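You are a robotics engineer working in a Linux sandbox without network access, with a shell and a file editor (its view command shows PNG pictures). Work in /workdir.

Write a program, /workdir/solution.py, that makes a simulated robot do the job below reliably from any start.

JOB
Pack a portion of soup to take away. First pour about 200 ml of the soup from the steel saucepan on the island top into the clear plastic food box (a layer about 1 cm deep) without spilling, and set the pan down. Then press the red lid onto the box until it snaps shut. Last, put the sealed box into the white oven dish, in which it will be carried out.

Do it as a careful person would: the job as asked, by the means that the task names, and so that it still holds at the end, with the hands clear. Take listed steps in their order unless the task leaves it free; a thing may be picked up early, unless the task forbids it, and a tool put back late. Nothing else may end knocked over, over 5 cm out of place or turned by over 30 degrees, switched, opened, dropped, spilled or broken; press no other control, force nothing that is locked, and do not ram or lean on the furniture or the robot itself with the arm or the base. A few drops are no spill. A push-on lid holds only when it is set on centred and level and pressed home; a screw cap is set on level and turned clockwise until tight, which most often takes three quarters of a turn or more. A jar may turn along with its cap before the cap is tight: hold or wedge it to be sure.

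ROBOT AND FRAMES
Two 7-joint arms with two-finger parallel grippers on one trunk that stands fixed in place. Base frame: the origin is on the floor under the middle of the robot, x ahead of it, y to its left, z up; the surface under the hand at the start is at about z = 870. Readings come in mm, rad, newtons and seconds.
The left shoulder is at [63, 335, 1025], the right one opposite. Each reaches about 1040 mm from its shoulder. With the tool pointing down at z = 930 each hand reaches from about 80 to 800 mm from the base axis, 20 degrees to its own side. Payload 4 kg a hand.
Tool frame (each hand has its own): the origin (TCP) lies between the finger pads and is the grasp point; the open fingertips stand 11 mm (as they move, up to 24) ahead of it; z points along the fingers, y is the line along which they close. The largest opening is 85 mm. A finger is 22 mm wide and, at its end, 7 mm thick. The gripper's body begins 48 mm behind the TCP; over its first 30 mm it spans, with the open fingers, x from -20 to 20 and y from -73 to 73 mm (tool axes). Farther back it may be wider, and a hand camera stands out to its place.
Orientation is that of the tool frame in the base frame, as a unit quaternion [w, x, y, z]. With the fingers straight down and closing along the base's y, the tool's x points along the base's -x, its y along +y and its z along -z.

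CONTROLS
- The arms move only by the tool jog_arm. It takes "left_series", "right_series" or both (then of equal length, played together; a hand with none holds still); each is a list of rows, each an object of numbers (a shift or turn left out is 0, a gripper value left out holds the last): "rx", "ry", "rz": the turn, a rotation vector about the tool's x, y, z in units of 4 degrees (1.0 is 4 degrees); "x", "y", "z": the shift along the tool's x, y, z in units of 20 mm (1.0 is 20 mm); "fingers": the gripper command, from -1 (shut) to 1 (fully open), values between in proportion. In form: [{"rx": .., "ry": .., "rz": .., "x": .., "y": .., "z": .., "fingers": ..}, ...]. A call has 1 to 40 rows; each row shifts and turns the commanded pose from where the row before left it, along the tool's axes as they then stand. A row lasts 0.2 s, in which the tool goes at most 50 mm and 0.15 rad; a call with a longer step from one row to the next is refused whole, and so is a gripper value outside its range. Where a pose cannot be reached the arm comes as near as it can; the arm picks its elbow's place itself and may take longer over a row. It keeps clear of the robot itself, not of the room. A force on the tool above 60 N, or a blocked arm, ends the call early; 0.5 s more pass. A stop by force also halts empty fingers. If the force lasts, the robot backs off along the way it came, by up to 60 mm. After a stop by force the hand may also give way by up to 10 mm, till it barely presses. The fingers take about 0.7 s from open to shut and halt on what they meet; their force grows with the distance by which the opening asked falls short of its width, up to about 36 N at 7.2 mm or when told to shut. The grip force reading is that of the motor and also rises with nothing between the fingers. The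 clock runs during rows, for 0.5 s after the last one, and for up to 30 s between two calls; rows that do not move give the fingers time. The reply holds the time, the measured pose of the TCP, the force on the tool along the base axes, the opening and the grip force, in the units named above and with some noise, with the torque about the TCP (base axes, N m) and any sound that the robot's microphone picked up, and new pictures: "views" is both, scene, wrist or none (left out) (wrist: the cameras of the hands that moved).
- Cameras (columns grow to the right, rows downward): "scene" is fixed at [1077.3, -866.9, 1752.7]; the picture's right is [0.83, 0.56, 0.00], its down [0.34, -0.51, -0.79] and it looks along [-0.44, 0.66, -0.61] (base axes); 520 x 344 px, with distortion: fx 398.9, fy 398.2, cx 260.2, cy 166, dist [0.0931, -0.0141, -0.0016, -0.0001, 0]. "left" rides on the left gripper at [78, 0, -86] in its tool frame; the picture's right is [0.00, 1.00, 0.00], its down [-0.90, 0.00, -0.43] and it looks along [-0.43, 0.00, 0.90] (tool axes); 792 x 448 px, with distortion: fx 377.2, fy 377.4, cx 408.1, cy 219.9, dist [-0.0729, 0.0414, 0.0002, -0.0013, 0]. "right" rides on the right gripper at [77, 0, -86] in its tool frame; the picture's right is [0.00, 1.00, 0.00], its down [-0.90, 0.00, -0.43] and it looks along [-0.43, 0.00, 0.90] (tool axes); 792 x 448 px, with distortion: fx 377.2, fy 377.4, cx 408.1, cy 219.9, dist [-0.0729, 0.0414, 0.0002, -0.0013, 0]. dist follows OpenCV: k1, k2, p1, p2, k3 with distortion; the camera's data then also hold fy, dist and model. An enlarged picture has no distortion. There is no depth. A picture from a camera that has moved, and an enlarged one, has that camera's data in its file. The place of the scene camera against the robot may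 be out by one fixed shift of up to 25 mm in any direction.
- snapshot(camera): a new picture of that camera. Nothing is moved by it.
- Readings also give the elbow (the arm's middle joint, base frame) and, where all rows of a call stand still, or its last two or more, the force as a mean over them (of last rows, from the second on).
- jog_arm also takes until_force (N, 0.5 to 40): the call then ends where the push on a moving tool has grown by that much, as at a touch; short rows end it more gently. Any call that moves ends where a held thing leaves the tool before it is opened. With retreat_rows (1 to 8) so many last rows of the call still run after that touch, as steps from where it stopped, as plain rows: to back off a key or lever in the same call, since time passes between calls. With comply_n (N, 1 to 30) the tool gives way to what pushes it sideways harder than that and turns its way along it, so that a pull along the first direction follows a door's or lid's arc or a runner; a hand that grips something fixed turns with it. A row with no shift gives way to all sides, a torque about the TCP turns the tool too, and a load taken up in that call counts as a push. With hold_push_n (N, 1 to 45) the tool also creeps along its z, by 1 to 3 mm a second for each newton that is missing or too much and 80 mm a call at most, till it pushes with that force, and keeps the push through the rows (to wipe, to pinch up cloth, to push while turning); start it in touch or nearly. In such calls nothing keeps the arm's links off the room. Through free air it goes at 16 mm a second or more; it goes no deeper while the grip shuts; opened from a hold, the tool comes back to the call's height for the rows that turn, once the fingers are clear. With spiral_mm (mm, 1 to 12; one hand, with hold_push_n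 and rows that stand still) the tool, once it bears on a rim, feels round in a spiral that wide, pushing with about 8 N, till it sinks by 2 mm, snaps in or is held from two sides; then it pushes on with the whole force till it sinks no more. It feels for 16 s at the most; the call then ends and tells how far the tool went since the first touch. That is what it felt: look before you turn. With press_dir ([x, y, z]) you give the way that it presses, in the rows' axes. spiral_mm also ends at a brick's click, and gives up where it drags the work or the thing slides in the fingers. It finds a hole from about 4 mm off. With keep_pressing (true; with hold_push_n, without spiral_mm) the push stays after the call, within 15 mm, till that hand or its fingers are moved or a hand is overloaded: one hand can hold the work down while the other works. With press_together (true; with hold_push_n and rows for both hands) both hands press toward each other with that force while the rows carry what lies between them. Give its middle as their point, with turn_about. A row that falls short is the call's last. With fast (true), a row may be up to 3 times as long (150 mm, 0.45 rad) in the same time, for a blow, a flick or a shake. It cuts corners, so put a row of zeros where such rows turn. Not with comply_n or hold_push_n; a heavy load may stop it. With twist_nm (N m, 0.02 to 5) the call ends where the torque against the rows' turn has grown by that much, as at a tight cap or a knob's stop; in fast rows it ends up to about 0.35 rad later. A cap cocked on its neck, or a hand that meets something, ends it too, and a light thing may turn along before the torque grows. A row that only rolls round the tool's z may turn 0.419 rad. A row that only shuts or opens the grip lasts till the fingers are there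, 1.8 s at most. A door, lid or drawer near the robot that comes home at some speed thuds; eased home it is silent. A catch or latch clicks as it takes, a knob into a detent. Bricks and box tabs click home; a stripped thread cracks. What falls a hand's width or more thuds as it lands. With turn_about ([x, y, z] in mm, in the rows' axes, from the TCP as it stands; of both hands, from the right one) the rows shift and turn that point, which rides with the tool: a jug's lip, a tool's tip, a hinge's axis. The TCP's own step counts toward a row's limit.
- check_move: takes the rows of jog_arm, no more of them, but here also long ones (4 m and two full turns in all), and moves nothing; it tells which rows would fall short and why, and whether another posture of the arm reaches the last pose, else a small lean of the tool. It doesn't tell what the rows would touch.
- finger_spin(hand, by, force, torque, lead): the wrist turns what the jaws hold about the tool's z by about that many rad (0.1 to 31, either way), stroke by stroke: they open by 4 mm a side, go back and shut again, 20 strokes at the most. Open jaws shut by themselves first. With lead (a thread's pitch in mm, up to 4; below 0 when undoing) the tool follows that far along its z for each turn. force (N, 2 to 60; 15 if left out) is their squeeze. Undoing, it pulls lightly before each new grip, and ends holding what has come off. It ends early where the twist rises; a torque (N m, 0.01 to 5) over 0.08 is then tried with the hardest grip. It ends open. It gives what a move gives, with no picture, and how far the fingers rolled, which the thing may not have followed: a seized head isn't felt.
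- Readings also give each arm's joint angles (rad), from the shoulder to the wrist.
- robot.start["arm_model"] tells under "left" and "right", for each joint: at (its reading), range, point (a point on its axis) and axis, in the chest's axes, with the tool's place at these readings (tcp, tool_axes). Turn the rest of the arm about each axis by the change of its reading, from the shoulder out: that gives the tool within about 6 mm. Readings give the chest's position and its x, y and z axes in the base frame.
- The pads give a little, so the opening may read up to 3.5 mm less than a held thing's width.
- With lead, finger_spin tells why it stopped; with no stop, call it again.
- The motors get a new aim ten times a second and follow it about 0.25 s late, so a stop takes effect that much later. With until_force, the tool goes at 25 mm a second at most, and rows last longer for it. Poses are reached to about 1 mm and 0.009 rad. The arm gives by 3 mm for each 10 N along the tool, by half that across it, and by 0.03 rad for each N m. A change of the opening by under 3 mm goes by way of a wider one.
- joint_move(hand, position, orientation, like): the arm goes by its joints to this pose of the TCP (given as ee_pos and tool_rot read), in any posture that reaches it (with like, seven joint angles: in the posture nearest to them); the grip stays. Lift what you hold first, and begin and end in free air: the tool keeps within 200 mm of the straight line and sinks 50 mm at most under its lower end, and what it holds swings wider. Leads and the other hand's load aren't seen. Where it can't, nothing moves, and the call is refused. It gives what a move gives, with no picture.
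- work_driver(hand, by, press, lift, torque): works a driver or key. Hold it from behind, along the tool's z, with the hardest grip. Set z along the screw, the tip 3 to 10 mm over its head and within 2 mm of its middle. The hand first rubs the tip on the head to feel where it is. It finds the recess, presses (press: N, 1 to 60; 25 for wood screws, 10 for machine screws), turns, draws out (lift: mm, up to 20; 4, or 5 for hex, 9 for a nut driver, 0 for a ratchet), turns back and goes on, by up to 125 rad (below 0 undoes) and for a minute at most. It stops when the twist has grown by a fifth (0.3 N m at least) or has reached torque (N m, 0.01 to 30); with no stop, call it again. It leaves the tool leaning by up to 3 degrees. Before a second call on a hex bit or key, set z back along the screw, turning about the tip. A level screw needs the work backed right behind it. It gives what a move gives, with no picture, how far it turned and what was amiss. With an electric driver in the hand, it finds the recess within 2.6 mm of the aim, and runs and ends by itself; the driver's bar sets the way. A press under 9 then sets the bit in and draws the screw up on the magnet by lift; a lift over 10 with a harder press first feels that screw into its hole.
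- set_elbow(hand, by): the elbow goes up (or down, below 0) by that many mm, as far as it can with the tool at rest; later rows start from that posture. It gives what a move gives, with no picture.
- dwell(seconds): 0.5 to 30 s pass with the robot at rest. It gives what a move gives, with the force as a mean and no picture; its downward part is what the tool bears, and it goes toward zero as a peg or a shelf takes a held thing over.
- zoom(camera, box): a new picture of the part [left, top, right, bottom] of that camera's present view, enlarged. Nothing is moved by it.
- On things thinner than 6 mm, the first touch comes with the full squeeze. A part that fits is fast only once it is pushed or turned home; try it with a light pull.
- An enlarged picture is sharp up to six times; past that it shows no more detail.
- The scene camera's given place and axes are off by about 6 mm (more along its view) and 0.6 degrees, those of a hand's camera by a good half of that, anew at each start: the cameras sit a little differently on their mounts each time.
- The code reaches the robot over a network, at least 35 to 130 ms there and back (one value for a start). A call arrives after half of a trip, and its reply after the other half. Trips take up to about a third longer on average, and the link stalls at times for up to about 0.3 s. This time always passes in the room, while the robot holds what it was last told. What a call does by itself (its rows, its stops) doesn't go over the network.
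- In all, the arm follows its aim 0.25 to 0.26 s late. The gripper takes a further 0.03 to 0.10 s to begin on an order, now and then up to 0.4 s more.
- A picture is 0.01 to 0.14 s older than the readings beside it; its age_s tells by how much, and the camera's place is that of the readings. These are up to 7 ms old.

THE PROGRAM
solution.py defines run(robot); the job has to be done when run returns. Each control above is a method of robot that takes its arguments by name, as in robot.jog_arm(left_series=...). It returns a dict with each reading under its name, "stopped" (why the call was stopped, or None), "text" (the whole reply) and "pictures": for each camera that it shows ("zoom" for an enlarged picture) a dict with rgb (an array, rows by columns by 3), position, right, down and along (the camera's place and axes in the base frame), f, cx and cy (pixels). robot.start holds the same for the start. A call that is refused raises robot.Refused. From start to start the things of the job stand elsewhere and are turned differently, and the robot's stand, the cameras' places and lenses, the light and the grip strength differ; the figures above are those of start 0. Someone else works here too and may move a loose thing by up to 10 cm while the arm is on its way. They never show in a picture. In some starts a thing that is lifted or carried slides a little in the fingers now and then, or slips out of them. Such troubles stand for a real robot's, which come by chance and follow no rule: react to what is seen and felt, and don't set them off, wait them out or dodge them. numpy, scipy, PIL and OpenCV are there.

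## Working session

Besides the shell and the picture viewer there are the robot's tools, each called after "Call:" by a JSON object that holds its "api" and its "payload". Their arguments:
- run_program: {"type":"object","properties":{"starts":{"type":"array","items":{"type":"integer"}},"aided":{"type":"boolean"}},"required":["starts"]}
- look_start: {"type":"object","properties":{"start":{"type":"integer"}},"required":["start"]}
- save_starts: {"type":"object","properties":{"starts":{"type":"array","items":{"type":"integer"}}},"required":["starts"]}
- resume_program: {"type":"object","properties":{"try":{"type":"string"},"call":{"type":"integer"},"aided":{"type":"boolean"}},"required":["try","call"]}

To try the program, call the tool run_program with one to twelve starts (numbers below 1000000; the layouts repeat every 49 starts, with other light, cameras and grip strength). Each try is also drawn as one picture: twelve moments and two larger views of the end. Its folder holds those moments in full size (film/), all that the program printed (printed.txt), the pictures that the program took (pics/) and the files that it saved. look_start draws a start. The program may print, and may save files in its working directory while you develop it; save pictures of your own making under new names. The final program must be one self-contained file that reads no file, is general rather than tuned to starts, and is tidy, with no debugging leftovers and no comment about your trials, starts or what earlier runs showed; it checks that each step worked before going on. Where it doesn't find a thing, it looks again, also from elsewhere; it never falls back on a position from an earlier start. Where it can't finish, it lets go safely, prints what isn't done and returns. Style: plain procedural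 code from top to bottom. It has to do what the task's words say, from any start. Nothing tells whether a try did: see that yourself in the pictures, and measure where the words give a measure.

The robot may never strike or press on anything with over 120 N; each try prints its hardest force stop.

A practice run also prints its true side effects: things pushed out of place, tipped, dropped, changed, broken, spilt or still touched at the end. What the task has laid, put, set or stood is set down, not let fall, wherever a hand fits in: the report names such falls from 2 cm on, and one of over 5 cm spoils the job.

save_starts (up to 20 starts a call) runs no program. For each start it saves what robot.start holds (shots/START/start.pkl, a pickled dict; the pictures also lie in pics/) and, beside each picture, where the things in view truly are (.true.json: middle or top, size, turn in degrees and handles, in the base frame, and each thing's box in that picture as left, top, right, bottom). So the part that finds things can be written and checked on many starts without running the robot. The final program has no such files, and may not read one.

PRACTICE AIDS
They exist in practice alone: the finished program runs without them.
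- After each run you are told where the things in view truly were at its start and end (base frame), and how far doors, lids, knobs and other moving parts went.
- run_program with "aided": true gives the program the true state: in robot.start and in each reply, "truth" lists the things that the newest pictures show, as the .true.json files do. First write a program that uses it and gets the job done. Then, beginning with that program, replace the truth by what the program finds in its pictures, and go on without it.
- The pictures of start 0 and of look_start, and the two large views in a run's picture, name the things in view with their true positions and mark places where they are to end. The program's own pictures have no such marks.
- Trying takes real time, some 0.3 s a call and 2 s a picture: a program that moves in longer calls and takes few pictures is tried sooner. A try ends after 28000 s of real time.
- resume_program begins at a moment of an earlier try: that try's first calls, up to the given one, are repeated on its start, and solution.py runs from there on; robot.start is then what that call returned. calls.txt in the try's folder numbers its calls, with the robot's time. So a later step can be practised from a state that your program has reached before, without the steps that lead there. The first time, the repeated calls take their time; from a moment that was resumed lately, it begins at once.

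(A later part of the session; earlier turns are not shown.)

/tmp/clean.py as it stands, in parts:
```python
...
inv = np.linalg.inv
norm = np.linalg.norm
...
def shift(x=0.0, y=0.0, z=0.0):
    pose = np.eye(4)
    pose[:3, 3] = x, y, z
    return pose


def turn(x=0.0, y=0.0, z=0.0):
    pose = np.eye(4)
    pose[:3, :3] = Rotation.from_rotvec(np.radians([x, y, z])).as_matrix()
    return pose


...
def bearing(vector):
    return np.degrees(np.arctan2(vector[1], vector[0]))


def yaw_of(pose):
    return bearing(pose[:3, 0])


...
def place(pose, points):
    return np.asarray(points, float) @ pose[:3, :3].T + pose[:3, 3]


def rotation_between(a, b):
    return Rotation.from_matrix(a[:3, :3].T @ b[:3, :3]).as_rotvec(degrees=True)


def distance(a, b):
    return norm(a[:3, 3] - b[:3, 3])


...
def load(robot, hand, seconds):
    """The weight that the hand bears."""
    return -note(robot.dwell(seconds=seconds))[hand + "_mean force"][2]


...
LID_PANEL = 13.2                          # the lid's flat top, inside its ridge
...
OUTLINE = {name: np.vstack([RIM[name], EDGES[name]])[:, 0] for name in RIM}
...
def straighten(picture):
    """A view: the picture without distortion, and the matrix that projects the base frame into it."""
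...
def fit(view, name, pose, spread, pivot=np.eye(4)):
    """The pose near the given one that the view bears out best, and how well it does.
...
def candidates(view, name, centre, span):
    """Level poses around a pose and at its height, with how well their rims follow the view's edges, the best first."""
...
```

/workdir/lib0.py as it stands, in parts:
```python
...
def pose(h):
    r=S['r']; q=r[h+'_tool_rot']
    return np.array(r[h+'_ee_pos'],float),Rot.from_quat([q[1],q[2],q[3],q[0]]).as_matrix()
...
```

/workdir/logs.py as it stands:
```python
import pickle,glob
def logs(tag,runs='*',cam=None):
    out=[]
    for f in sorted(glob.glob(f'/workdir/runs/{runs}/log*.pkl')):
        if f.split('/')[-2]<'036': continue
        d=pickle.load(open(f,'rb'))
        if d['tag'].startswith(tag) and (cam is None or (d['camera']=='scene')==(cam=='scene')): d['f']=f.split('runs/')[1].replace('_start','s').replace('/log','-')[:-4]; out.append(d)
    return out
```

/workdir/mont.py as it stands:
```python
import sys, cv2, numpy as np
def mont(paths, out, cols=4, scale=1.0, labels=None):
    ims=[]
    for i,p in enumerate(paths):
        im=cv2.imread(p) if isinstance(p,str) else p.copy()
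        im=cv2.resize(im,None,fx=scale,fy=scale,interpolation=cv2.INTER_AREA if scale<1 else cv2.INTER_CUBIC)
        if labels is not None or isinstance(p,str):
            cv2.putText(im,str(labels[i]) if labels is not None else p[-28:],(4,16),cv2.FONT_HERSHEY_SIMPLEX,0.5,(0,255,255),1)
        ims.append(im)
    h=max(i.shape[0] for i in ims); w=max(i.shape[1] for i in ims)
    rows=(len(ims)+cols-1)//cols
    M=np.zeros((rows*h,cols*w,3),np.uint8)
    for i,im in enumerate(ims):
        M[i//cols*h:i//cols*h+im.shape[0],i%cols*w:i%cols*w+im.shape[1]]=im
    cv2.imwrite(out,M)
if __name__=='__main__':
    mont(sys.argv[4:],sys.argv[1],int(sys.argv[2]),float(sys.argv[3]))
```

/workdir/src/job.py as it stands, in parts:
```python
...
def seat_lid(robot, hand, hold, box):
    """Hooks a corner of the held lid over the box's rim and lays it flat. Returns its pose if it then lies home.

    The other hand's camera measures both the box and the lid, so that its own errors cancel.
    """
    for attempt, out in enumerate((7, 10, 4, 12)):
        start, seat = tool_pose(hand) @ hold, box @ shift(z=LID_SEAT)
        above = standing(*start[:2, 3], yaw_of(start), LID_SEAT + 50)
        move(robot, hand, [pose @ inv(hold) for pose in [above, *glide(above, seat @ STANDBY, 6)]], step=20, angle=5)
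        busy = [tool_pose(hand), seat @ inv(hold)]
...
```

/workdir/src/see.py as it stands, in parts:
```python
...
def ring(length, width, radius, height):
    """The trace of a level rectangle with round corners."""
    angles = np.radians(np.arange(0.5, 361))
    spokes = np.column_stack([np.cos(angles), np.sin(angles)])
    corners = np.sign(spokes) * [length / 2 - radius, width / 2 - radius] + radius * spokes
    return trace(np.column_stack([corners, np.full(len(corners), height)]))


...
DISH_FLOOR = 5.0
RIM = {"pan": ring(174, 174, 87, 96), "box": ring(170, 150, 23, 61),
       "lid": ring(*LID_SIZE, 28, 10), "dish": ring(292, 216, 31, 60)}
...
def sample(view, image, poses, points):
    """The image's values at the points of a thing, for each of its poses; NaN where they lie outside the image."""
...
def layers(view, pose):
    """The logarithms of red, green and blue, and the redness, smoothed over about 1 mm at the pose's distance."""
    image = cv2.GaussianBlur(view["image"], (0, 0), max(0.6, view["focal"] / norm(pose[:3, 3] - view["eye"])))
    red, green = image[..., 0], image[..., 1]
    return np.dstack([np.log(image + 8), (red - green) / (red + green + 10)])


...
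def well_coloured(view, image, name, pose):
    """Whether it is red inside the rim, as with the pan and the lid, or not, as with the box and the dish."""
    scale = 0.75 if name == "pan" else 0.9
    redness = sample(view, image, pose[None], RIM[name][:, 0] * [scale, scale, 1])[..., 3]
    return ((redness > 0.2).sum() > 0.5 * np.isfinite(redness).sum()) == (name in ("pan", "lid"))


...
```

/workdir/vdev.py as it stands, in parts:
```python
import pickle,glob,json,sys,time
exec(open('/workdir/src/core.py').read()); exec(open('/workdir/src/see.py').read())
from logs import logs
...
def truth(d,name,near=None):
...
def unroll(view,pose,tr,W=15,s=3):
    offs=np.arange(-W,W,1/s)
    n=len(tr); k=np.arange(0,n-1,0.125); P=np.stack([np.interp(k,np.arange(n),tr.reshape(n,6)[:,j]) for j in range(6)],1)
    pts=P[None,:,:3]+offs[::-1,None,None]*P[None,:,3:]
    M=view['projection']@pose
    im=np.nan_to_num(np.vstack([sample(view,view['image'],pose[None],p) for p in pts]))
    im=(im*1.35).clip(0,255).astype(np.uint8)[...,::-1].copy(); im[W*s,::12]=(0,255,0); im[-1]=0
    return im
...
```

View /workdir/view/a.png

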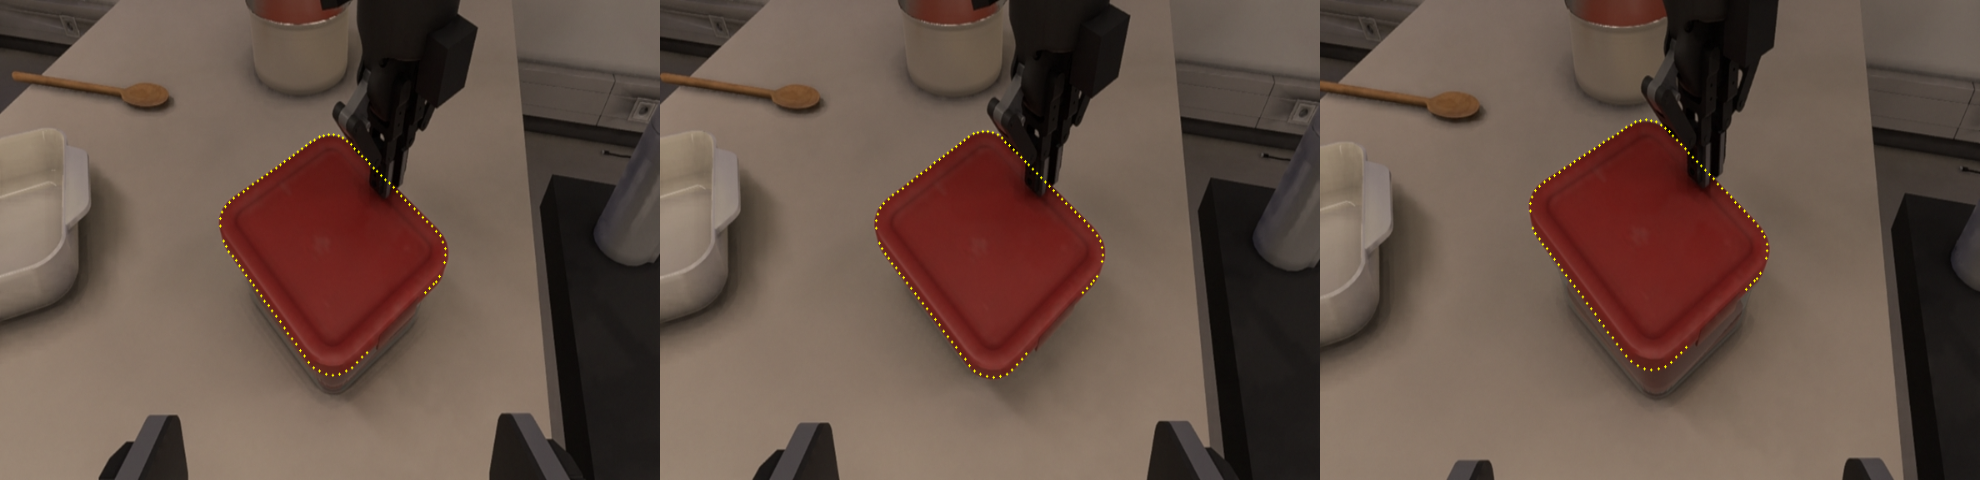

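```bash
cd /workdir; export MALLOC_TRIM_THRESHOLD_=1000000000 MALLOC_MMAP_THRESHOLD_=1000000000 OMP_NUM_THREADS=1 OPENBLAS_NUM_THREADS=1; cat > v13.py <<'E'
exec(open('vdev.py').read())
import os
if not os.path.exists('/tmp/HP.pkl'):
    P=[]
    for d in logs('held lid','0[34]*'):
        r,k=d['f'].split('-'); f=f"runs/{r.replace('s','_start')}/log{int(k)-1:03d}.pkl"
        P.append((pickle.load(open(f,'rb')),d))
    pickle.dump(P,open('/tmp/HP.pkl','wb'))
P=pickle.load(open('/tmp/HP.pkl','rb'))
R={}
for b,d in P:
    vb=straighten(b['pic']); tb=truth(b,'box',d['guess']); pb,qb=fit(vb,'box',tb@shift(2,2),[5,5,0,0,0,3]); eb=(inv(tb)@pb)[:2,3]
    c=candidates(vb,'box',tb,250); rank=[i for i,(p,s) in enumerate(c) if distance(p,pb)<8][:1]
    v=straighten(d['pic']); g=d['guess']; ct=np.array(d['truth']['lid']['centre']); s=f"{d['f']:11s} box q {qb:.2f} rank {rank} e {eb} tilt {d['truth']['lid']['tilt']} dz {place(g,[0,0,8.5])[2]-ct[2]:.1f}"
    for name,sp in dict(none=None,cur=[5,5,.3,1.5,2,2],flat=[5,5,0,0,0,2],ytilt=[5,5,0,0,2,2]).items():
        p,q=(g,0) if sp is None else fit(v,'lid',g,sp,shift(0,76,LID_PANEL))
        e=(tb[:3,:3].T@(place(p,[0,0,8.5])-ct))[:2]-eb; R.setdefault(name,[]).append(e)
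        s+=f" | {q:.2f} {e}"+(f" {rotation_between(g,p)[:2]}" if name in('cur','ytilt') else '')
    print(s)
for k,e in R.items(): print(k,np.mean(e,0),np.std(e,0),np.abs(e).max(0))
E
time python3 v13.py
```

```text
036s2-039   box q 0.24 rank [] e [-0.1  4.1] tilt 6 dz 1.2 | 0.00 [-0.9 -4.2] | 0.55 [-0.6  5.8] [-2.3 -2.3] | 0.43 [-2.3  1.3] | 0.44 [-2.3  1.5] [-0. -1.]
036s7-044   box q 0.17 rank [] e [ 2.5 -0.8] tilt 6 dz 0.8 | 0.00 [-3.5  1.1] | 0.74 [-2.   0.1] [-0.5 -0.6] | 0.74 [-2.4 -0.2] | 0.74 [-2.5 -0.2] [-0.  -0.3]
038s0-044   box q 0.19 rank [] e [-2.9  6.4] tilt 7 dz 1.2 | 0.00 [ 2.8 -6.4] | 0.71 [ 6.4 -2.7] [0.7 1.2] | 0.66 [ 2.5 -2.2] | 0.69 [ 4.8 -2.2] [0.  1.4]
038s38-045  box q 0.21 rank [] e [-2.8 -6.5] tilt 7 dz 0.9 | 0.00 [4.1 7. ] | 0.76 [-0.6  7.4] [ 1.7 -0.9] | 0.72 [-0.2  5.8] | 0.73 [-0.5  5.9] [-0.  -0.8]
038s8-037   box q 0.24 rank [] e [-2.1 -4.9] tilt 7 dz 0.5 | 0.00 [2.7 5. ] | 0.80 [-1.   4.8] [-0.3 -0.1] | 0.80 [-0.9  5.1] | 0.80 [-1.   5.1] [ 0.  -0.1]
039s0-045   box q 0.31 rank [] e [-4.7  5.4] tilt 6 dz 0.3 | 0.00 [ 8.  -5.1] | 0.74 [ 7.3 -1.4] [0.  0.7] | 0.73 [ 7.6 -1.2] | 0.74 [ 7.6 -1.5] [-0.   0.5]
039s2-041   box q 0.34 rank [0] e [-0.2 -7.4] tilt 6 dz 0.6 | 0.00 [-0.4  7.7] | 0.85 [0.5 4.5] [-1.2  0.8] | 0.83 [0.2 5.4] | 0.83 [0.6 5.4] [0.  0.9]
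040s12-043  box q 0.24 rank [0] e [ 1.1 -3.4] tilt 7 dz 1.5 | 0.00 [-0.8  3.2] | 0.71 [-3.5  3. ] [ 0.5 -1.6] | 0.66 [-1.6  2.6] | 0.70 [-2.8  2.5] [ 0.  -1.8]
040s3-046   box q 0.32 rank [] e [-1.5 -0.1] tilt 6 dz -0.0 | 0.00 [-0.4  0.2] | 0.70 [ 4.8 -1. ] [-0.  1.] | 0.68 [ 5.3 -1.4] | 0.70 [ 5.6 -0.9] [0.  0.4]
040s4-559   box q 0.32 rank [] e [ 1.5 -3.1] tilt 5 dz -0.2 | 0.00 [-5.5  3.3] | 0.70 [5.7 1. ] [-1.7  0.3] | 0.67 [8.9 0.9] | 0.67 [8.9 1. ] [-0.  -0.2]
040s6-041   box q 0.23 rank [] e [3.  1.5] tilt 9 dz 6.5 | 0.00 [-6.5 -2.7] | 0.80 [ -0.1 -11.1] [ 2.9 -0.5] | 0.73 [ -0.3 -14.3] | 0.73 [ -0.5 -14.3] [-0.  -0.5]
044s12-027  box q 0.22 rank [1] e [ 0.7 -4.1] tilt 6 dz -0.3 | 0.00 [-0.7  4.1] | 0.71 [-3.1  3.4] [-0.5 -1.6] | 0.67 [-2.4  3.5] | 0.71 [-3.4  3.3] [ 0.  -1.7]
044s16-024  box q 0.28 rank [0] e [ 4.4 -0.5] tilt 7 dz -0.6 | 0.00 [-0.6  0.3] | 0.77 [-4.6  3.6] [-0.1 -0.2] | 0.77 [-4.6  3.4] | 0.77 [-4.6  3.6] [-0.  -0.1]
044s21-054  box q 0.31 rank [0] e [-4.6 -3.1] tilt 6 dz 0.5 | 0.00 [4.2 3.5] | 0.84 [1.3 5. ] [-0.7  0.2] | 0.83 [1.3 5.4] | 0.83 [1.3 5.4] [-0.  0.]
044s4-022   box q 0.32 rank [2] e [ 1.8 -3.3] tilt 5 dz 0.1 | 0.00 [-4.4  3.7] | 0.70 [4.9 1.3] [-1.8  0.3] | 0.67 [8.7 1.2] | 0.67 [8.5 1.1] [-0.  -0.2]
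048s12-022  box q 0.23 rank [1] e [ 1.  -3.5] tilt 6 dz 0.1 | 0.00 [-0.7  3.4] | 0.71 [-3.6  2.1] [-0.5 -1.7] | 0.67 [-2.8  2.4] | 0.70 [-3.8  2.2] [ 0.  -1.7]
048s21-031  box q 0.33 rank [0] e [-4.5 -3.4] tilt 8 dz 4.7 | 0.00 [2.  2.5] | 0.83 [1.2 3.7] [1.4 0.6] | 0.80 [1.1 1.8] | 0.81 [1.6 1.7] [-0.   1.1]
048s25-021  box q 0.33 rank [] e [-1.8  0.9] tilt 6 dz 1.3 | 0.00 [-2.5 -0.6] | 0.75 [-4.2  1.3] [-0.5 -0.2] | 0.74 [-4.7  1.2] | 0.74 [-4.4  1.3] [-0.  -0.1]
048s45-026  box q 0.24 rank [0] e [ 2.3 -1.3] tilt 6 dz 0.2 | 0.00 [-4.4  1.4] | 0.81 [-4.1  4.5] [-0.2  2.3] | 0.73 [-5.6  4.6] | 0.80 [-4.4  4.6] [-0.   2.3]
048s45-028  box q 0.23 rank [] e [ 2.  -2.3] tilt 9 dz 3.1 | 0.00 [-3.5  5.1] | 0.82 [-3.3  5.4] [0.9 3.8] | 0.67 [-9.3  4.9] | 0.81 [-2.7  4.9] [-0.   3.8]
048s45-030  box q 0.22 rank [1] e [ 1.9 -1. ] tilt 9 dz -0.1 | 0.00 [-4.3  4.2] | 0.82 [-4.2  3. ] [-2.   5.4] | 0.72 [-16.6   5.1] | 0.78 [-6.5  4.3] [0.  5.6]
049s21-010  box q 0.18 rank [] e [-5.3 -0.3] tilt 5 dz -0.0 | 0.00 [5.6 0.5] | 0.74 [ 0.9 -2.1] [-2.2  0.2] | 0.63 [0.9 0.6] | 0.64 [1.5 1.9] [0.  2.6]
none [-0.4  1.7] [3.7 3.6] [8.  7.7]
cur [-0.1  1.9] [3.7 3.9] [ 7.3 11.1]
flat [-0.8  1.6] [5.7 4.2] [16.6 14.3]
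ytilt [0.  1.7] [4.4 4.2] [ 8.9 14.3]
real	0m8.418s
user	0m6.602s
sys	0m1.066s
```

```bash
cd /workdir; export MALLOC_TRIM_THRESHOLD_=1000000000 MALLOC_MMAP_THRESHOLD_=1000000000 OMP_NUM_THREADS=1 OPENBLAS_NUM_THREADS=1; cat > v14.py <<'E'
exec(open('vdev.py').read())
P=pickle.load(open('/tmp/HP.pkl','rb'))
ims=[]
def draw(im,v,t,P,c,s):
    for q_ in (v['projection']@t@np.c_[P,np.ones(len(P))].T).T:
        if q_[2]>5: cv2.circle(im,tuple(np.int32(s*(q_[:2]/q_[2]+.5))),1,c,-1)
for b,d in P:
    vb=straighten(b['pic']); tb=truth(b,'box',d['guess']); pb,qb=fit(vb,'box',tb@shift(2,2),[5,5,0,0,0,3])
    w=vb['eye']-tb[:3,3]; F=turn(z=bearing(w))[:3,:3]; eb=(F.T@(pb-tb)[:3,3])[:2]
    v=straighten(d['pic']); g=d['guess']; ct=np.array(d['truth']['lid']['centre'])
    p,q=fit(v,'lid',g,[5,5,.3,1.5,2,2],shift(0,76,LID_PANEL)); e=(F.T@(place(p,[0,0,8.5])-ct))
    print(f"{d['f']:11s} elev {np.degrees(np.arctan2(w[2]-55,norm(w[:2]))):.0f} d {norm(w):.0f} az {bearing(w)-yaw_of(tb):.0f} f {vb['focal']:.0f} box {eb} lid {e} rel {e[:2]-eb} boxmoved {np.subtract(b['truth']['food box']['centre'],d['truth']['food box']['centre'])}")
    if d['f'] in('039s0-045','044s12-027','044s16-024','048s45-026','048s25-021','044s21-054'):
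        c=vb['projection']@tb@[0,0,30,1]; c=c[:2]/c[2]; s=2.2*norm(w)/vb['focal']
        im=cv2.resize((vb['image']*1.4).clip(0,255).astype(np.uint8),None,fx=s,fy=s,interpolation=cv2.INTER_CUBIC); draw(im,vb,pb,OUTLINE['box'][::2],(255,255,0),s)
        ims.append(cv2.getRectSubPix(im,(600,500),tuple(c*s)))
cv2.imwrite('view/a.png',np.vstack([np.hstack(ims[:3]),np.hstack(ims[3:])])[...,::-1])
E
time python3 v14.py
```

```text
036s2-039   elev 45 d 496 az 35 f 377 box [2.3 3.5] lid [5.1 8.6 4.9] rel [2.8 5.1] boxmoved [0. 0. 0.]
036s7-044   elev 45 d 497 az 10 f 377 box [ 2.3 -1.3] lid [ 0.4 -0.8  1.3] rel [-1.9  0.4] boxmoved [0. 0. 0.]
038s0-044   elev 45 d 496 az -190 f 377 box [ 4.  -5.8] lid [-2.8 -4.2  0.1] rel [-6.8  1.5] boxmoved [0. 0. 0.]
038s38-045  elev 45 d 497 az -90 f 377 box [ 6.5 -2.8] lid [-0.8 -3.5 -0.6] rel [-7.4 -0.7] boxmoved [0. 0. 0.]
038s8-037   elev 44 d 496 az -90 f 377 box [ 4.9 -2.1] lid [ 0.1 -3.1  1. ] rel [-4.8 -1. ] boxmoved [0. 0. 0.]
039s0-045   elev 45 d 494 az -191 f 542 box [ 5.6 -4.4] lid [-1.8 -4.4  0.6] rel [-7.4 -0.1] boxmoved [0. 0. 0.]
039s2-041   elev 45 d 495 az 269 f 540 box [ 7.4 -0.1] lid [2.9 0.4 1.6] rel [-4.5  0.4] boxmoved [0. 0. 0.]
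040s12-043  elev 45 d 496 az -40 f 535 box [ 3.  -1.9] lid [-1.6 -1.9  0.7] rel [-4.6  0. ] boxmoved [0. 0. 0.]
040s3-046   elev 45 d 495 az -190 f 540 box [1.5 0.3] lid [-3.5  0.5 -0.3] rel [-4.9  0.2] boxmoved [0. 0. 0.]
040s4-559   elev 44 d 499 az 194 f 541 box [-0.8  3.4] lid [-6.6  3.7  1.2] rel [-5.8  0.3] boxmoved [0. 0. 0.]
040s6-041   elev 45 d 495 az -91 f 537 box [-1.5  2.9] lid [9.6 3.  1.4] rel [11.1  0. ] boxmoved [0. 0. 0.]
044s12-027  elev 45 d 497 az -40 f 537 box [ 3.1 -2.7] lid [-1.4 -2.1  0.1] rel [-4.6  0.6] boxmoved [0. 0. 0.]
044s16-024  elev 45 d 495 az -39 f 541 box [3.7 2.3] lid [-2.1  2.2 -0. ] rel [-5.9 -0.1] boxmoved [0. 0. 0.]
044s21-054  elev 44 d 499 az 271 f 541 box [ 3.1 -4.6] lid [-1.9 -3.3  1.5] rel [-5.   1.3] boxmoved [0. 0. 0.]
044s4-022   elev 44 d 499 az 194 f 542 box [-1.   3.6] lid [-6.   3.5  1.8] rel [-5.1 -0.1] boxmoved [0. 0. 0.]
048s12-022  elev 45 d 497 az -40 f 537 box [ 3.  -2.1] lid [-1.1 -2.7  0.5] rel [-4.1 -0.6] boxmoved [0. 0. 0.]
048s21-031  elev 44 d 499 az -89 f 542 box [ 3.4 -4.5] lid [-0.4 -3.2  2.6] rel [-3.7  1.3] boxmoved [0. 0. 0.]
048s25-021  elev 45 d 495 az -15 f 542 box [-2.   0.4] lid [-6.4  0.6  2.1] rel [-4.4  0.1] boxmoved [0. 0. 0.]
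048s45-026  elev 45 d 494 az -40 f 540 box [2.6 0.4] lid [-3.4  1.2  0.9] rel [-6.   0.8] boxmoved [0. 0. 0.]
048s45-028  elev 43 d 510 az -40 f 536 box [ 3.  -0.5] lid [-2.9  1.6  2.2] rel [-5.9  2. ] boxmoved [0. 0. 0.]
048s45-030  elev 42 d 516 az -41 f 545 box [2.1 0.5] lid [-3.   0.1  2.6] rel [-5.1 -0.4] boxmoved [0. 0. 0.]
049s21-010  elev 45 d 495 az -90 f 542 box [ 0.3 -5.3] lid [ 2.4 -4.4  2.3] rel [2.1 0.9] boxmoved [0. 0. 0.]
real	0m3.088s
user	0m2.858s
sys	0m0.311s
```

View /workdir/view/a.png

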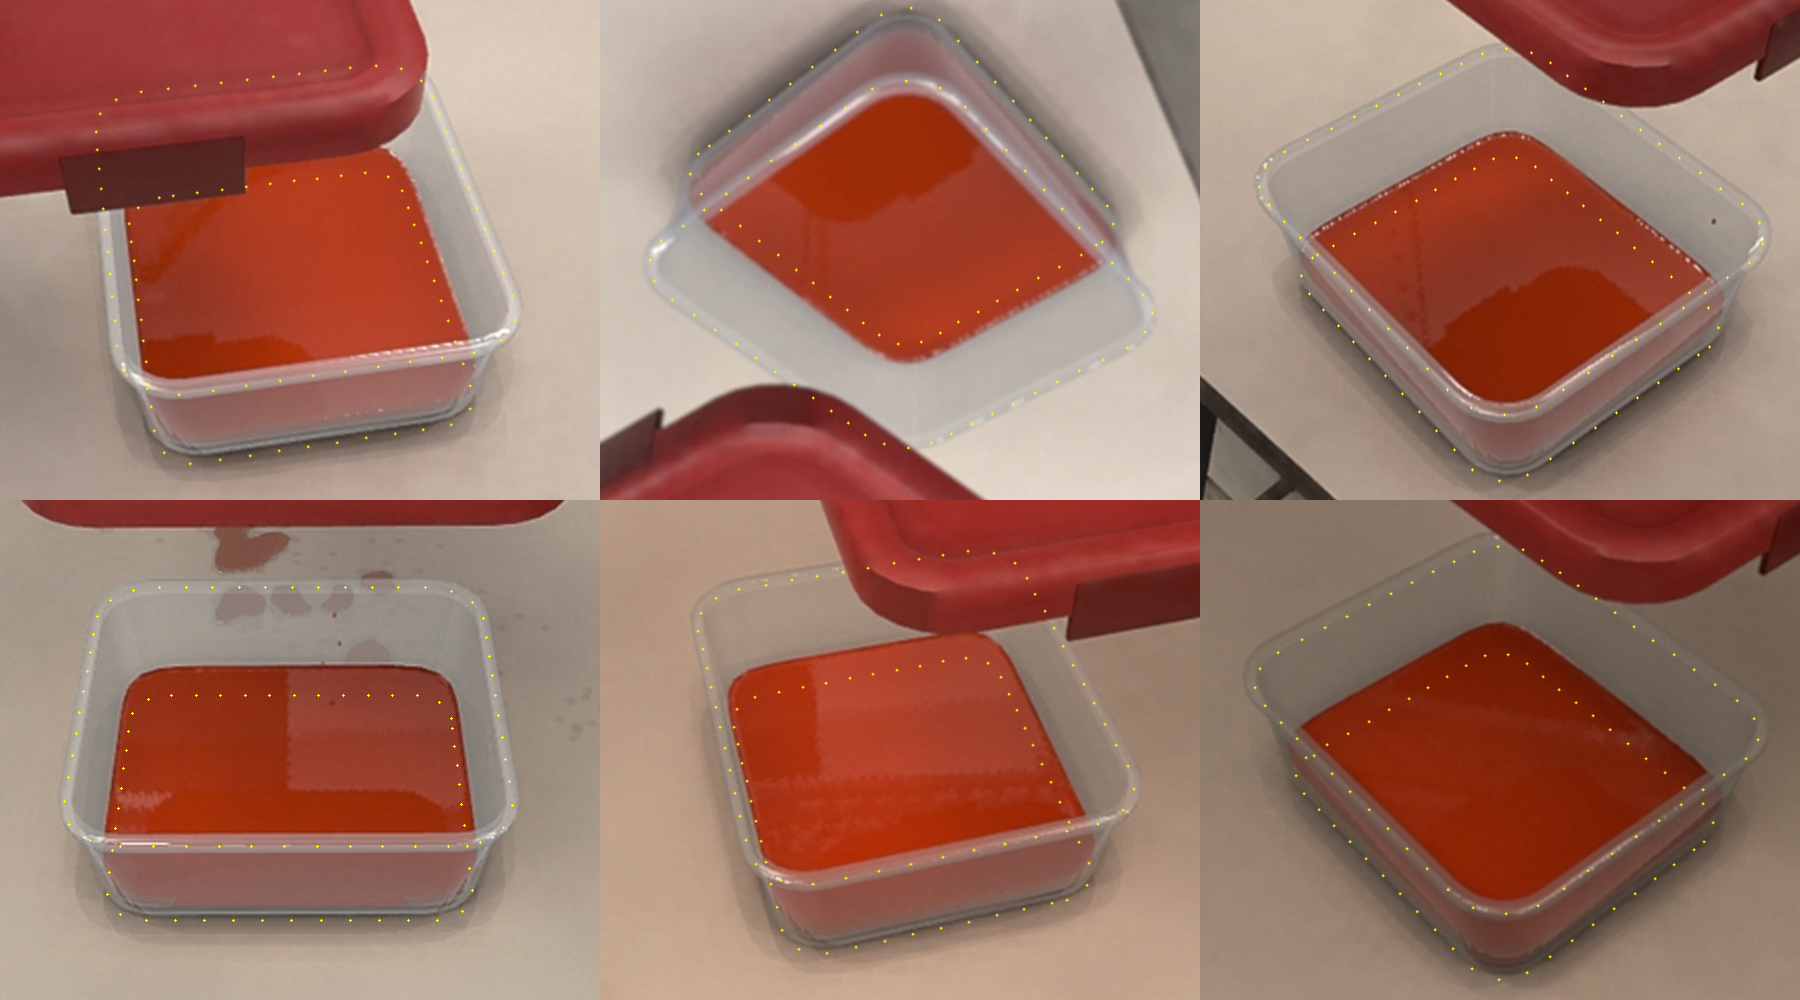

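```bash
cd /workdir; export MALLOC_TRIM_THRESHOLD_=1000000000 MALLOC_MMAP_THRESHOLD_=1000000000 OMP_NUM_THREADS=1 OPENBLAS_NUM_THREADS=1; cp src/job.py src/job_v5.py; cp src/see.py src/see_v5.py
python3 - <<'E'
s=open('src/see.py').read()
s=s.replace('ring(170, 150, 23, 61)','ring(170, 150, 23, 57)')
s=s.replace('''    """Whether it is red inside the rim, as with the pan and the lid, or not, as with the box and the dish."""
    scale = 0.75 if name == "pan" else 0.9
    redness = sample(view, image, pose[None], RIM[name][:, 0] * [scale, scale, 1])[..., 3]
    return ((redness > 0.2).sum() > 0.5 * np.isfinite(redness).sum()) == (name in ("pan", "lid"))
''','''    """Whether it is red inside the rim, as with the pan and the lid, or not, as with the box and the dish."""
    scale, share = {"pan": (0.75, 0.5), "box": (0.93, 0.75), "lid": (0.9, 0.5), "dish": (0.9, 0.5)}[name]
    redness = sample(view, image, pose[None], RIM[name][:, 0] * [scale, scale, 1])[..., 3]
    return ((redness > 0.2).sum() > share * np.isfinite(redness).sum()) == (name in ("pan", "lid"))
''')
open('src/see.py','w').write(s)
E
python3 v13.py | cut -c1-150 | awk '{print $1,$2,$3,$4,$5,$6}' | tr '\n' ';'; python3 v13.py | tail -4; python3 v14.py | sed 's/.*rel/rel/;s/boxm.*//' | tr '\n' ' '
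cat > v15.py <<'E'
exec(open('vdev.py').read())
for d in logs('pick box','0[34]*_start[!4]*','hand')+logs('pick box','04[48]*_start4*','hand'):
    v=straighten(d['pic'])
    if 'food box' not in d['truth']: continue
    t=truth(d,'box'); im=layers(v,t); red=sample(v,im,t[None],RIM['box'][:,0]*[.93,.93,1])[...,3]
    c=candidates(v,'box',t,330)[:3]; r=[(round(distance(f[0],t)),round(float(s),2),round(float(f[1]),2)) for p,s in c for f in [fit(v,'box',p,[4,4,0,0,0,3])]]
    print(d['f'],'food box' in d['seen'],f'red {(red>.2).mean():.2f}',r)
E
time python3 v15.py
```

```text
036s2-039 box q 0.27 rank [];036s7-044 box q 0.16 rank [];038s0-044 box q 0.19 rank [];038s38-045 box q 0.18 rank [];038s8-037 box q 0.23 rank [];039s0-045 box q 0.32 rank [];039s2-041 box q 0.31 rank [0];040s12-043 box q 0.26 rank [1];040s3-046 box q 0.34 rank [0];040s4-559 box q 0.26 rank [2];040s6-041 box q 0.21 rank [0];044s12-027 box q 0.26 rank [1];044s16-024 box q 0.31 rank [0];044s21-054 box q 0.32 rank [0];044s4-022 box q 0.26 rank [2];048s12-022 box q 0.27 rank [2];048s21-031 box q 0.33 rank [0];048s25-021 box q 0.25 rank [1];048s45-026 box q 0.23 rank [1];048s45-028 box q 0.24 rank [3];048s45-030 box q 0.21 rank [1];049s21-010 box q 0.28 rank [0];none [-0.1 0.4] [3.8 2.6] [8.8;cur [0.2 0.6] [1.8 3.2] [;flat [-0.5 0.3] [4. 3.4] [14.;ytilt [0.4 0.4] [2.4 3.3] [;none [-0.1  0.4] [3.8 2.6] [8.8 5.7]
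cur [0.2 0.6] [1.8 3.2] [ 3.9 10.3]
flat [-0.5  0.3] [4.  3.4] [14.  13.4]
ytilt [0.4 0.4] [2.4 3.3] [ 5.7 13.4]
rel [5.6 4.6]  rel [-0.8 -1.8]  rel [-4.1  1.3]  rel [-3.9 -0.3]  rel [-2.  -0.3]  rel [-3.9 -0.3]  rel [-1.3  0.5]  rel [-2.3  0. ]  rel [-2.1  0. ]  rel [-2.6  0.1]  rel [10.3 -0.5]  rel [-2.1  0.5]  rel [-3.3 -0.1]  rel [-1.6  1.4]  rel [-1.7 -0.6]  rel [-1.8 -0.7]  rel [-0.6  1.4]  rel [-1.3  0.5]  rel [-3.   1.2]  rel [-2.7  2.2]  rel [-1.7 -0.4]  rel [3.7 0.5]  036s2-002 True red 0.00 [(4, 0.84, 0.63), (158, 0.58, 0.12), (276, 0.56, 0.15)]
036s2-035 True red 0.00 [(4, 0.82, 0.62), (162, 0.59, 0.11), (278, 0.57, 0.15)]
036s21-002 True red 0.00 [(5, 0.9, 0.53), (36, 0.56, 0.11), (261, 0.52, 0.07)]
036s25-002 True red 0.00 [(3, 0.85, 0.24), (37, 0.5, 0.11), (249, 0.43, 0.08)]
036s25-006 True red 0.00 [(3, 0.85, 0.24), (250, 0.43, 0.08), (237, 0.38, 0.1)]
036s7-002 True red 0.00 [(3, 0.79, 0.38), (301, 0.49, 0.09), (49, 0.44, 0.08)]
036s7-006 True red 0.00 [(3, 0.79, 0.36), (300, 0.49, 0.08), (259, 0.45, 0.11)]
036s7-040 True red 0.19 [(3, 0.85, 0.37), (286, 0.47, 0.09), (260, 0.45, 0.12)]
038s0-002 True red 0.00 [(5, 0.92, 0.54), (258, 0.42, 0.13), (266, 0.35, 0.14)]
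038s0-035 True red 0.16 [(5, 0.93, 0.55), (258, 0.43, 0.12), (266, 0.35, 0.15)]
038s0-040 True red 0.19 [(5, 0.92, 0.54), (291, 0.66, 0.09), (258, 0.42, 0.13)]
038s16-002 True red 0.00 [(5, 0.91, 0.47), (23, 0.71, 0.11), (13, 0.69, 0.21)]
038s21-002 True red 0.00 [(5, 0.9, 0.54), (36, 0.56, 0.11), (267, 0.51, 0.09)]
038s21-010 True red 0.00 [(5, 0.89, 0.53), (267, 0.49, 0.15), (161, 0.47, 0.11)]
038s21-038 True red 0.00 [(5, 0.91, 0.58), (227, 0.57, 0.09), (228, 0.53, 0.1)]
038s21-040 True red 0.00 [(5, 0.91, 0.58), (222, 0.57, 0.11), (229, 0.52, 0.12)]
038s21-042 True red 0.00 [(5, 0.91, 0.58), (222, 0.57, 0.11), (265, 0.53, 0.13)]
038s21-044 True red 0.00 [(5, 0.91, 0.59), (227, 0.58, 0.1), (228, 0.54, 0.13)]
038s21-046 True red 0.00 [(5, 0.91, 0.59), (227, 0.57, 0.1), (253, 0.53, 0.15)]
038s21-048 True red 0.00 [(5, 0.91, 0.58), (221, 0.57, 0.11), (239, 0.55, 0.1)]
038s25-002 True red 0.00 [(0, 0.85, 0.24), (37, 0.5, 0.12), (251, 0.43, 0.08)]
038s25-006 True red 0.00 [(3, 0.85, 0.25), (37, 0.5, 0.12), (251, 0.43, 0.08)]
038s38-002 True red 0.00 [(2, 0.89, 0.34), (15, 0.58, 0.23), (247, 0.43, 0.11)]
038s38-006 True red 0.00 [(2, 0.89, 0.33), (15, 0.57, 0.23), (78, 0.44, 0.08)]
038s38-041 True red 0.00 [(2, 0.9, 0.37), (236, 0.44, 0.12), (268, 0.4, 0.14)]
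038s8-002 True red 0.00 [(3, 0.93, 0.49), (36, 0.58, 0.14), (273, 0.49, 0.14)]
038s8-033 True red 0.16 [(3, 0.91, 0.48), (36, 0.59, 0.16), (273, 0.51, 0.14)]
039s0-002 True red 0.00 [(6, 0.51, 0.28), (40, 0.42, 0.12), (30, 0.35, 0.13)]
039s0-003 True red 0.00 [(5, 0.91, 0.51), (268, 0.52, 0.11), (170, 0.49, 0.1)]
039s0-041 True red 0.20 [(5, 0.93, 0.54), (293, 0.51, 0.09), (259, 0.43, 0.11)]
039s2-002 True red 0.00 [(4, 0.83, 0.62), (160, 0.58, 0.16), (295, 0.55, 0.14)]
039s2-037 True red 0.00 [(4, 0.86, 0.64), (158, 0.59, 0.13), (275, 0.56, 0.15)]
040s12-002 True red 0.00 [(0, 0.78, 0.57), (231, 0.6, 0.09), (36, 0.51, 0.11)]
040s12-006 True red 0.00 [(0, 0.76, 0.58), (242, 0.63, 0.17), (158, 0.43, 0.06)]
040s12-039 True red 0.00 [(0, 0.83, 0.56), (231, 0.61, 0.08), (156, 0.45, 0.09)]
040s16-002 True red 0.00 [(5, 0.91, 0.49), (13, 0.72, 0.24), (10, 0.71, 0.29)]
040s21-002 True red 0.00 [(5, 0.9, 0.54), (18, 0.57, 0.25), (253, 0.52, 0.07)]
040s21-011 True red 0.00 [(5, 0.89, 0.53), (262, 0.47, 0.07), (276, 0.42, 0.19)]
040s3-002 True red 0.00 [(3, 0.85, 0.28), (29, 0.56, 0.11), (206, 0.5, 0.15)]
040s3-042 True red 0.07 [(4, 0.89, 0.33), (49, 0.47, 0.06), (224, 0.42, 0.1)]
040s6-002 True red 0.00 [(3, 0.77, 0.4), (164, 0.5, 0.15), (265, 0.46, 0.11)]
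040s6-006 True red 0.00 [(3, 0.78, 0.39), (224, 0.54, 0.11), (249, 0.52, 0.18)]
040s6-037 True red 0.17 [(3, 0.84, 0.42), (230, 0.53, 0.1), (233, 0.51, 0.11)]
044s12-004 True red 0.00 [(0, 0.77, 0.57), (243, 0.61, 0.21), (156, 0.45, 0.06)]
044s12-011 True red 0.00 [(0, 0.78, 0.56), (14, 0.67, 0.25), (248, 0.65, 0.13)]
044s12-023 True red 0.00 [(1, 0.82, 0.56), (13, 0.74, 0.25), (253, 0.64, 0.11)]
044s16-004 True red 0.00 [(4, 0.91, 0.49), (13, 0.72, 0.24), (19, 0.71, 0.13)]
044s16-020 True red 0.00 [(4, 0.93, 0.5), (21, 0.76, 0.1), (253, 0.58, 0.21)]
044s21-004 True red 0.00 [(5, 0.9, 0.55), (20, 0.57, 0.16), (254, 0.52, 0.07)]
044s21-012 True red 0.00 [(6, 0.89, 0.53), (259, 0.49, 0.07), (279, 0.42, 0.23)]
044s21-018 True red 0.00 [(5, 0.89, 0.53), (15, 0.5, 0.17), (255, 0.46, 0.06)]
044s21-030 True red 0.00 [(5, 0.85, 0.52), (264, 0.45, 0.06), (177, 0.39, 0.05)]
044s21-045 True red 0.00 [(6, 0.9, 0.59), (258, 0.48, 0.07), (274, 0.43, 0.19)]
044s21-050 True red 0.00 [(6, 0.9, 0.58), (274, 0.42, 0.2), (292, 0.41, 0.29)]
048s12-004 True red 0.00 [(0, 0.77, 0.58), (242, 0.6, 0.2), (155, 0.45, 0.07)]
048s12-011 True red 0.00 [(0, 0.78, 0.57), (28, 0.66, 0.1), (260, 0.65, 0.2)]
048s12-018 True red 0.00 [(0, 0.83, 0.56), (14, 0.73, 0.25), (248, 0.61, 0.12)]
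048s21-004 True red 0.00 [(4, 0.9, 0.55), (18, 0.56, 0.24), (252, 0.52, 0.13)]
048s21-012 True red 0.00 [(5, 0.9, 0.54), (261, 0.49, 0.15), (281, 0.45, 0.06)]
048s21-017 True red 0.00 [(5, 0.89, 0.52), (284, 0.46, 0.06), (244, 0.42, 0.16)]
048s21-027 True red 0.00 [(5, 0.91, 0.58), (258, 0.47, 0.1), (282, 0.46, 0.07)]
048s25-004 True red 0.00 [(290, 0.54, 0.14), (339, 0.53, 0.05), (279, 0.51, 0.12)]
048s25-005 True red 0.00 [(3, 0.85, 0.23), (274, 0.5, 0.14), (291, 0.43, 0.18)]
048s25-006 True red 0.00 [(3, 0.85, 0.25), (37, 0.5, 0.11), (249, 0.43, 0.08)]
048s25-009 True red 0.00 [(3, 0.85, 0.24), (37, 0.5, 0.11), (250, 0.43, 0.08)]
048s25-017 True red 0.00 [(4, 0.9, 0.28), (249, 0.43, 0.08), (78, 0.41, 0.07)]
049s21-002 True red 0.00 [(5, 0.91, 0.56), (20, 0.57, 0.15), (268, 0.52, 0.08)]
049s21-006 True red 0.00 [(6, 0.9, 0.53), (155, 0.54, 0.14), (165, 0.53, 0.13)]
044s4-004 True red 0.00 [(5, 0.78, 0.57), (296, 0.59, 0.07), (295, 0.56, 0.15)]
044s4-018 True red 0.00 [(6, 0.83, 0.59), (301, 0.62, 0.09), (284, 0.61, 0.17)]
048s45-004 True red 0.00 [(6, 0.88, 0.26), (255, 0.47, 0.18), (256, 0.34, 0.06)]
048s45-012 True red 0.00 [(2, 0.88, 0.26), (13, 0.66, 0.27), (169, 0.4, 0.13)]
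048s45-015 True red 0.00 [(2, 0.88, 0.26), (13, 0.66, 0.28), (169, 0.4, 0.13)]
048s45-022 True red 0.00 [(6, 0.91, 0.27), (157, 0.41, 0.07), (180, 0.4, 0.06)]
real	0m28.231s
user	0m28.220s
sys	0m0.670s
```

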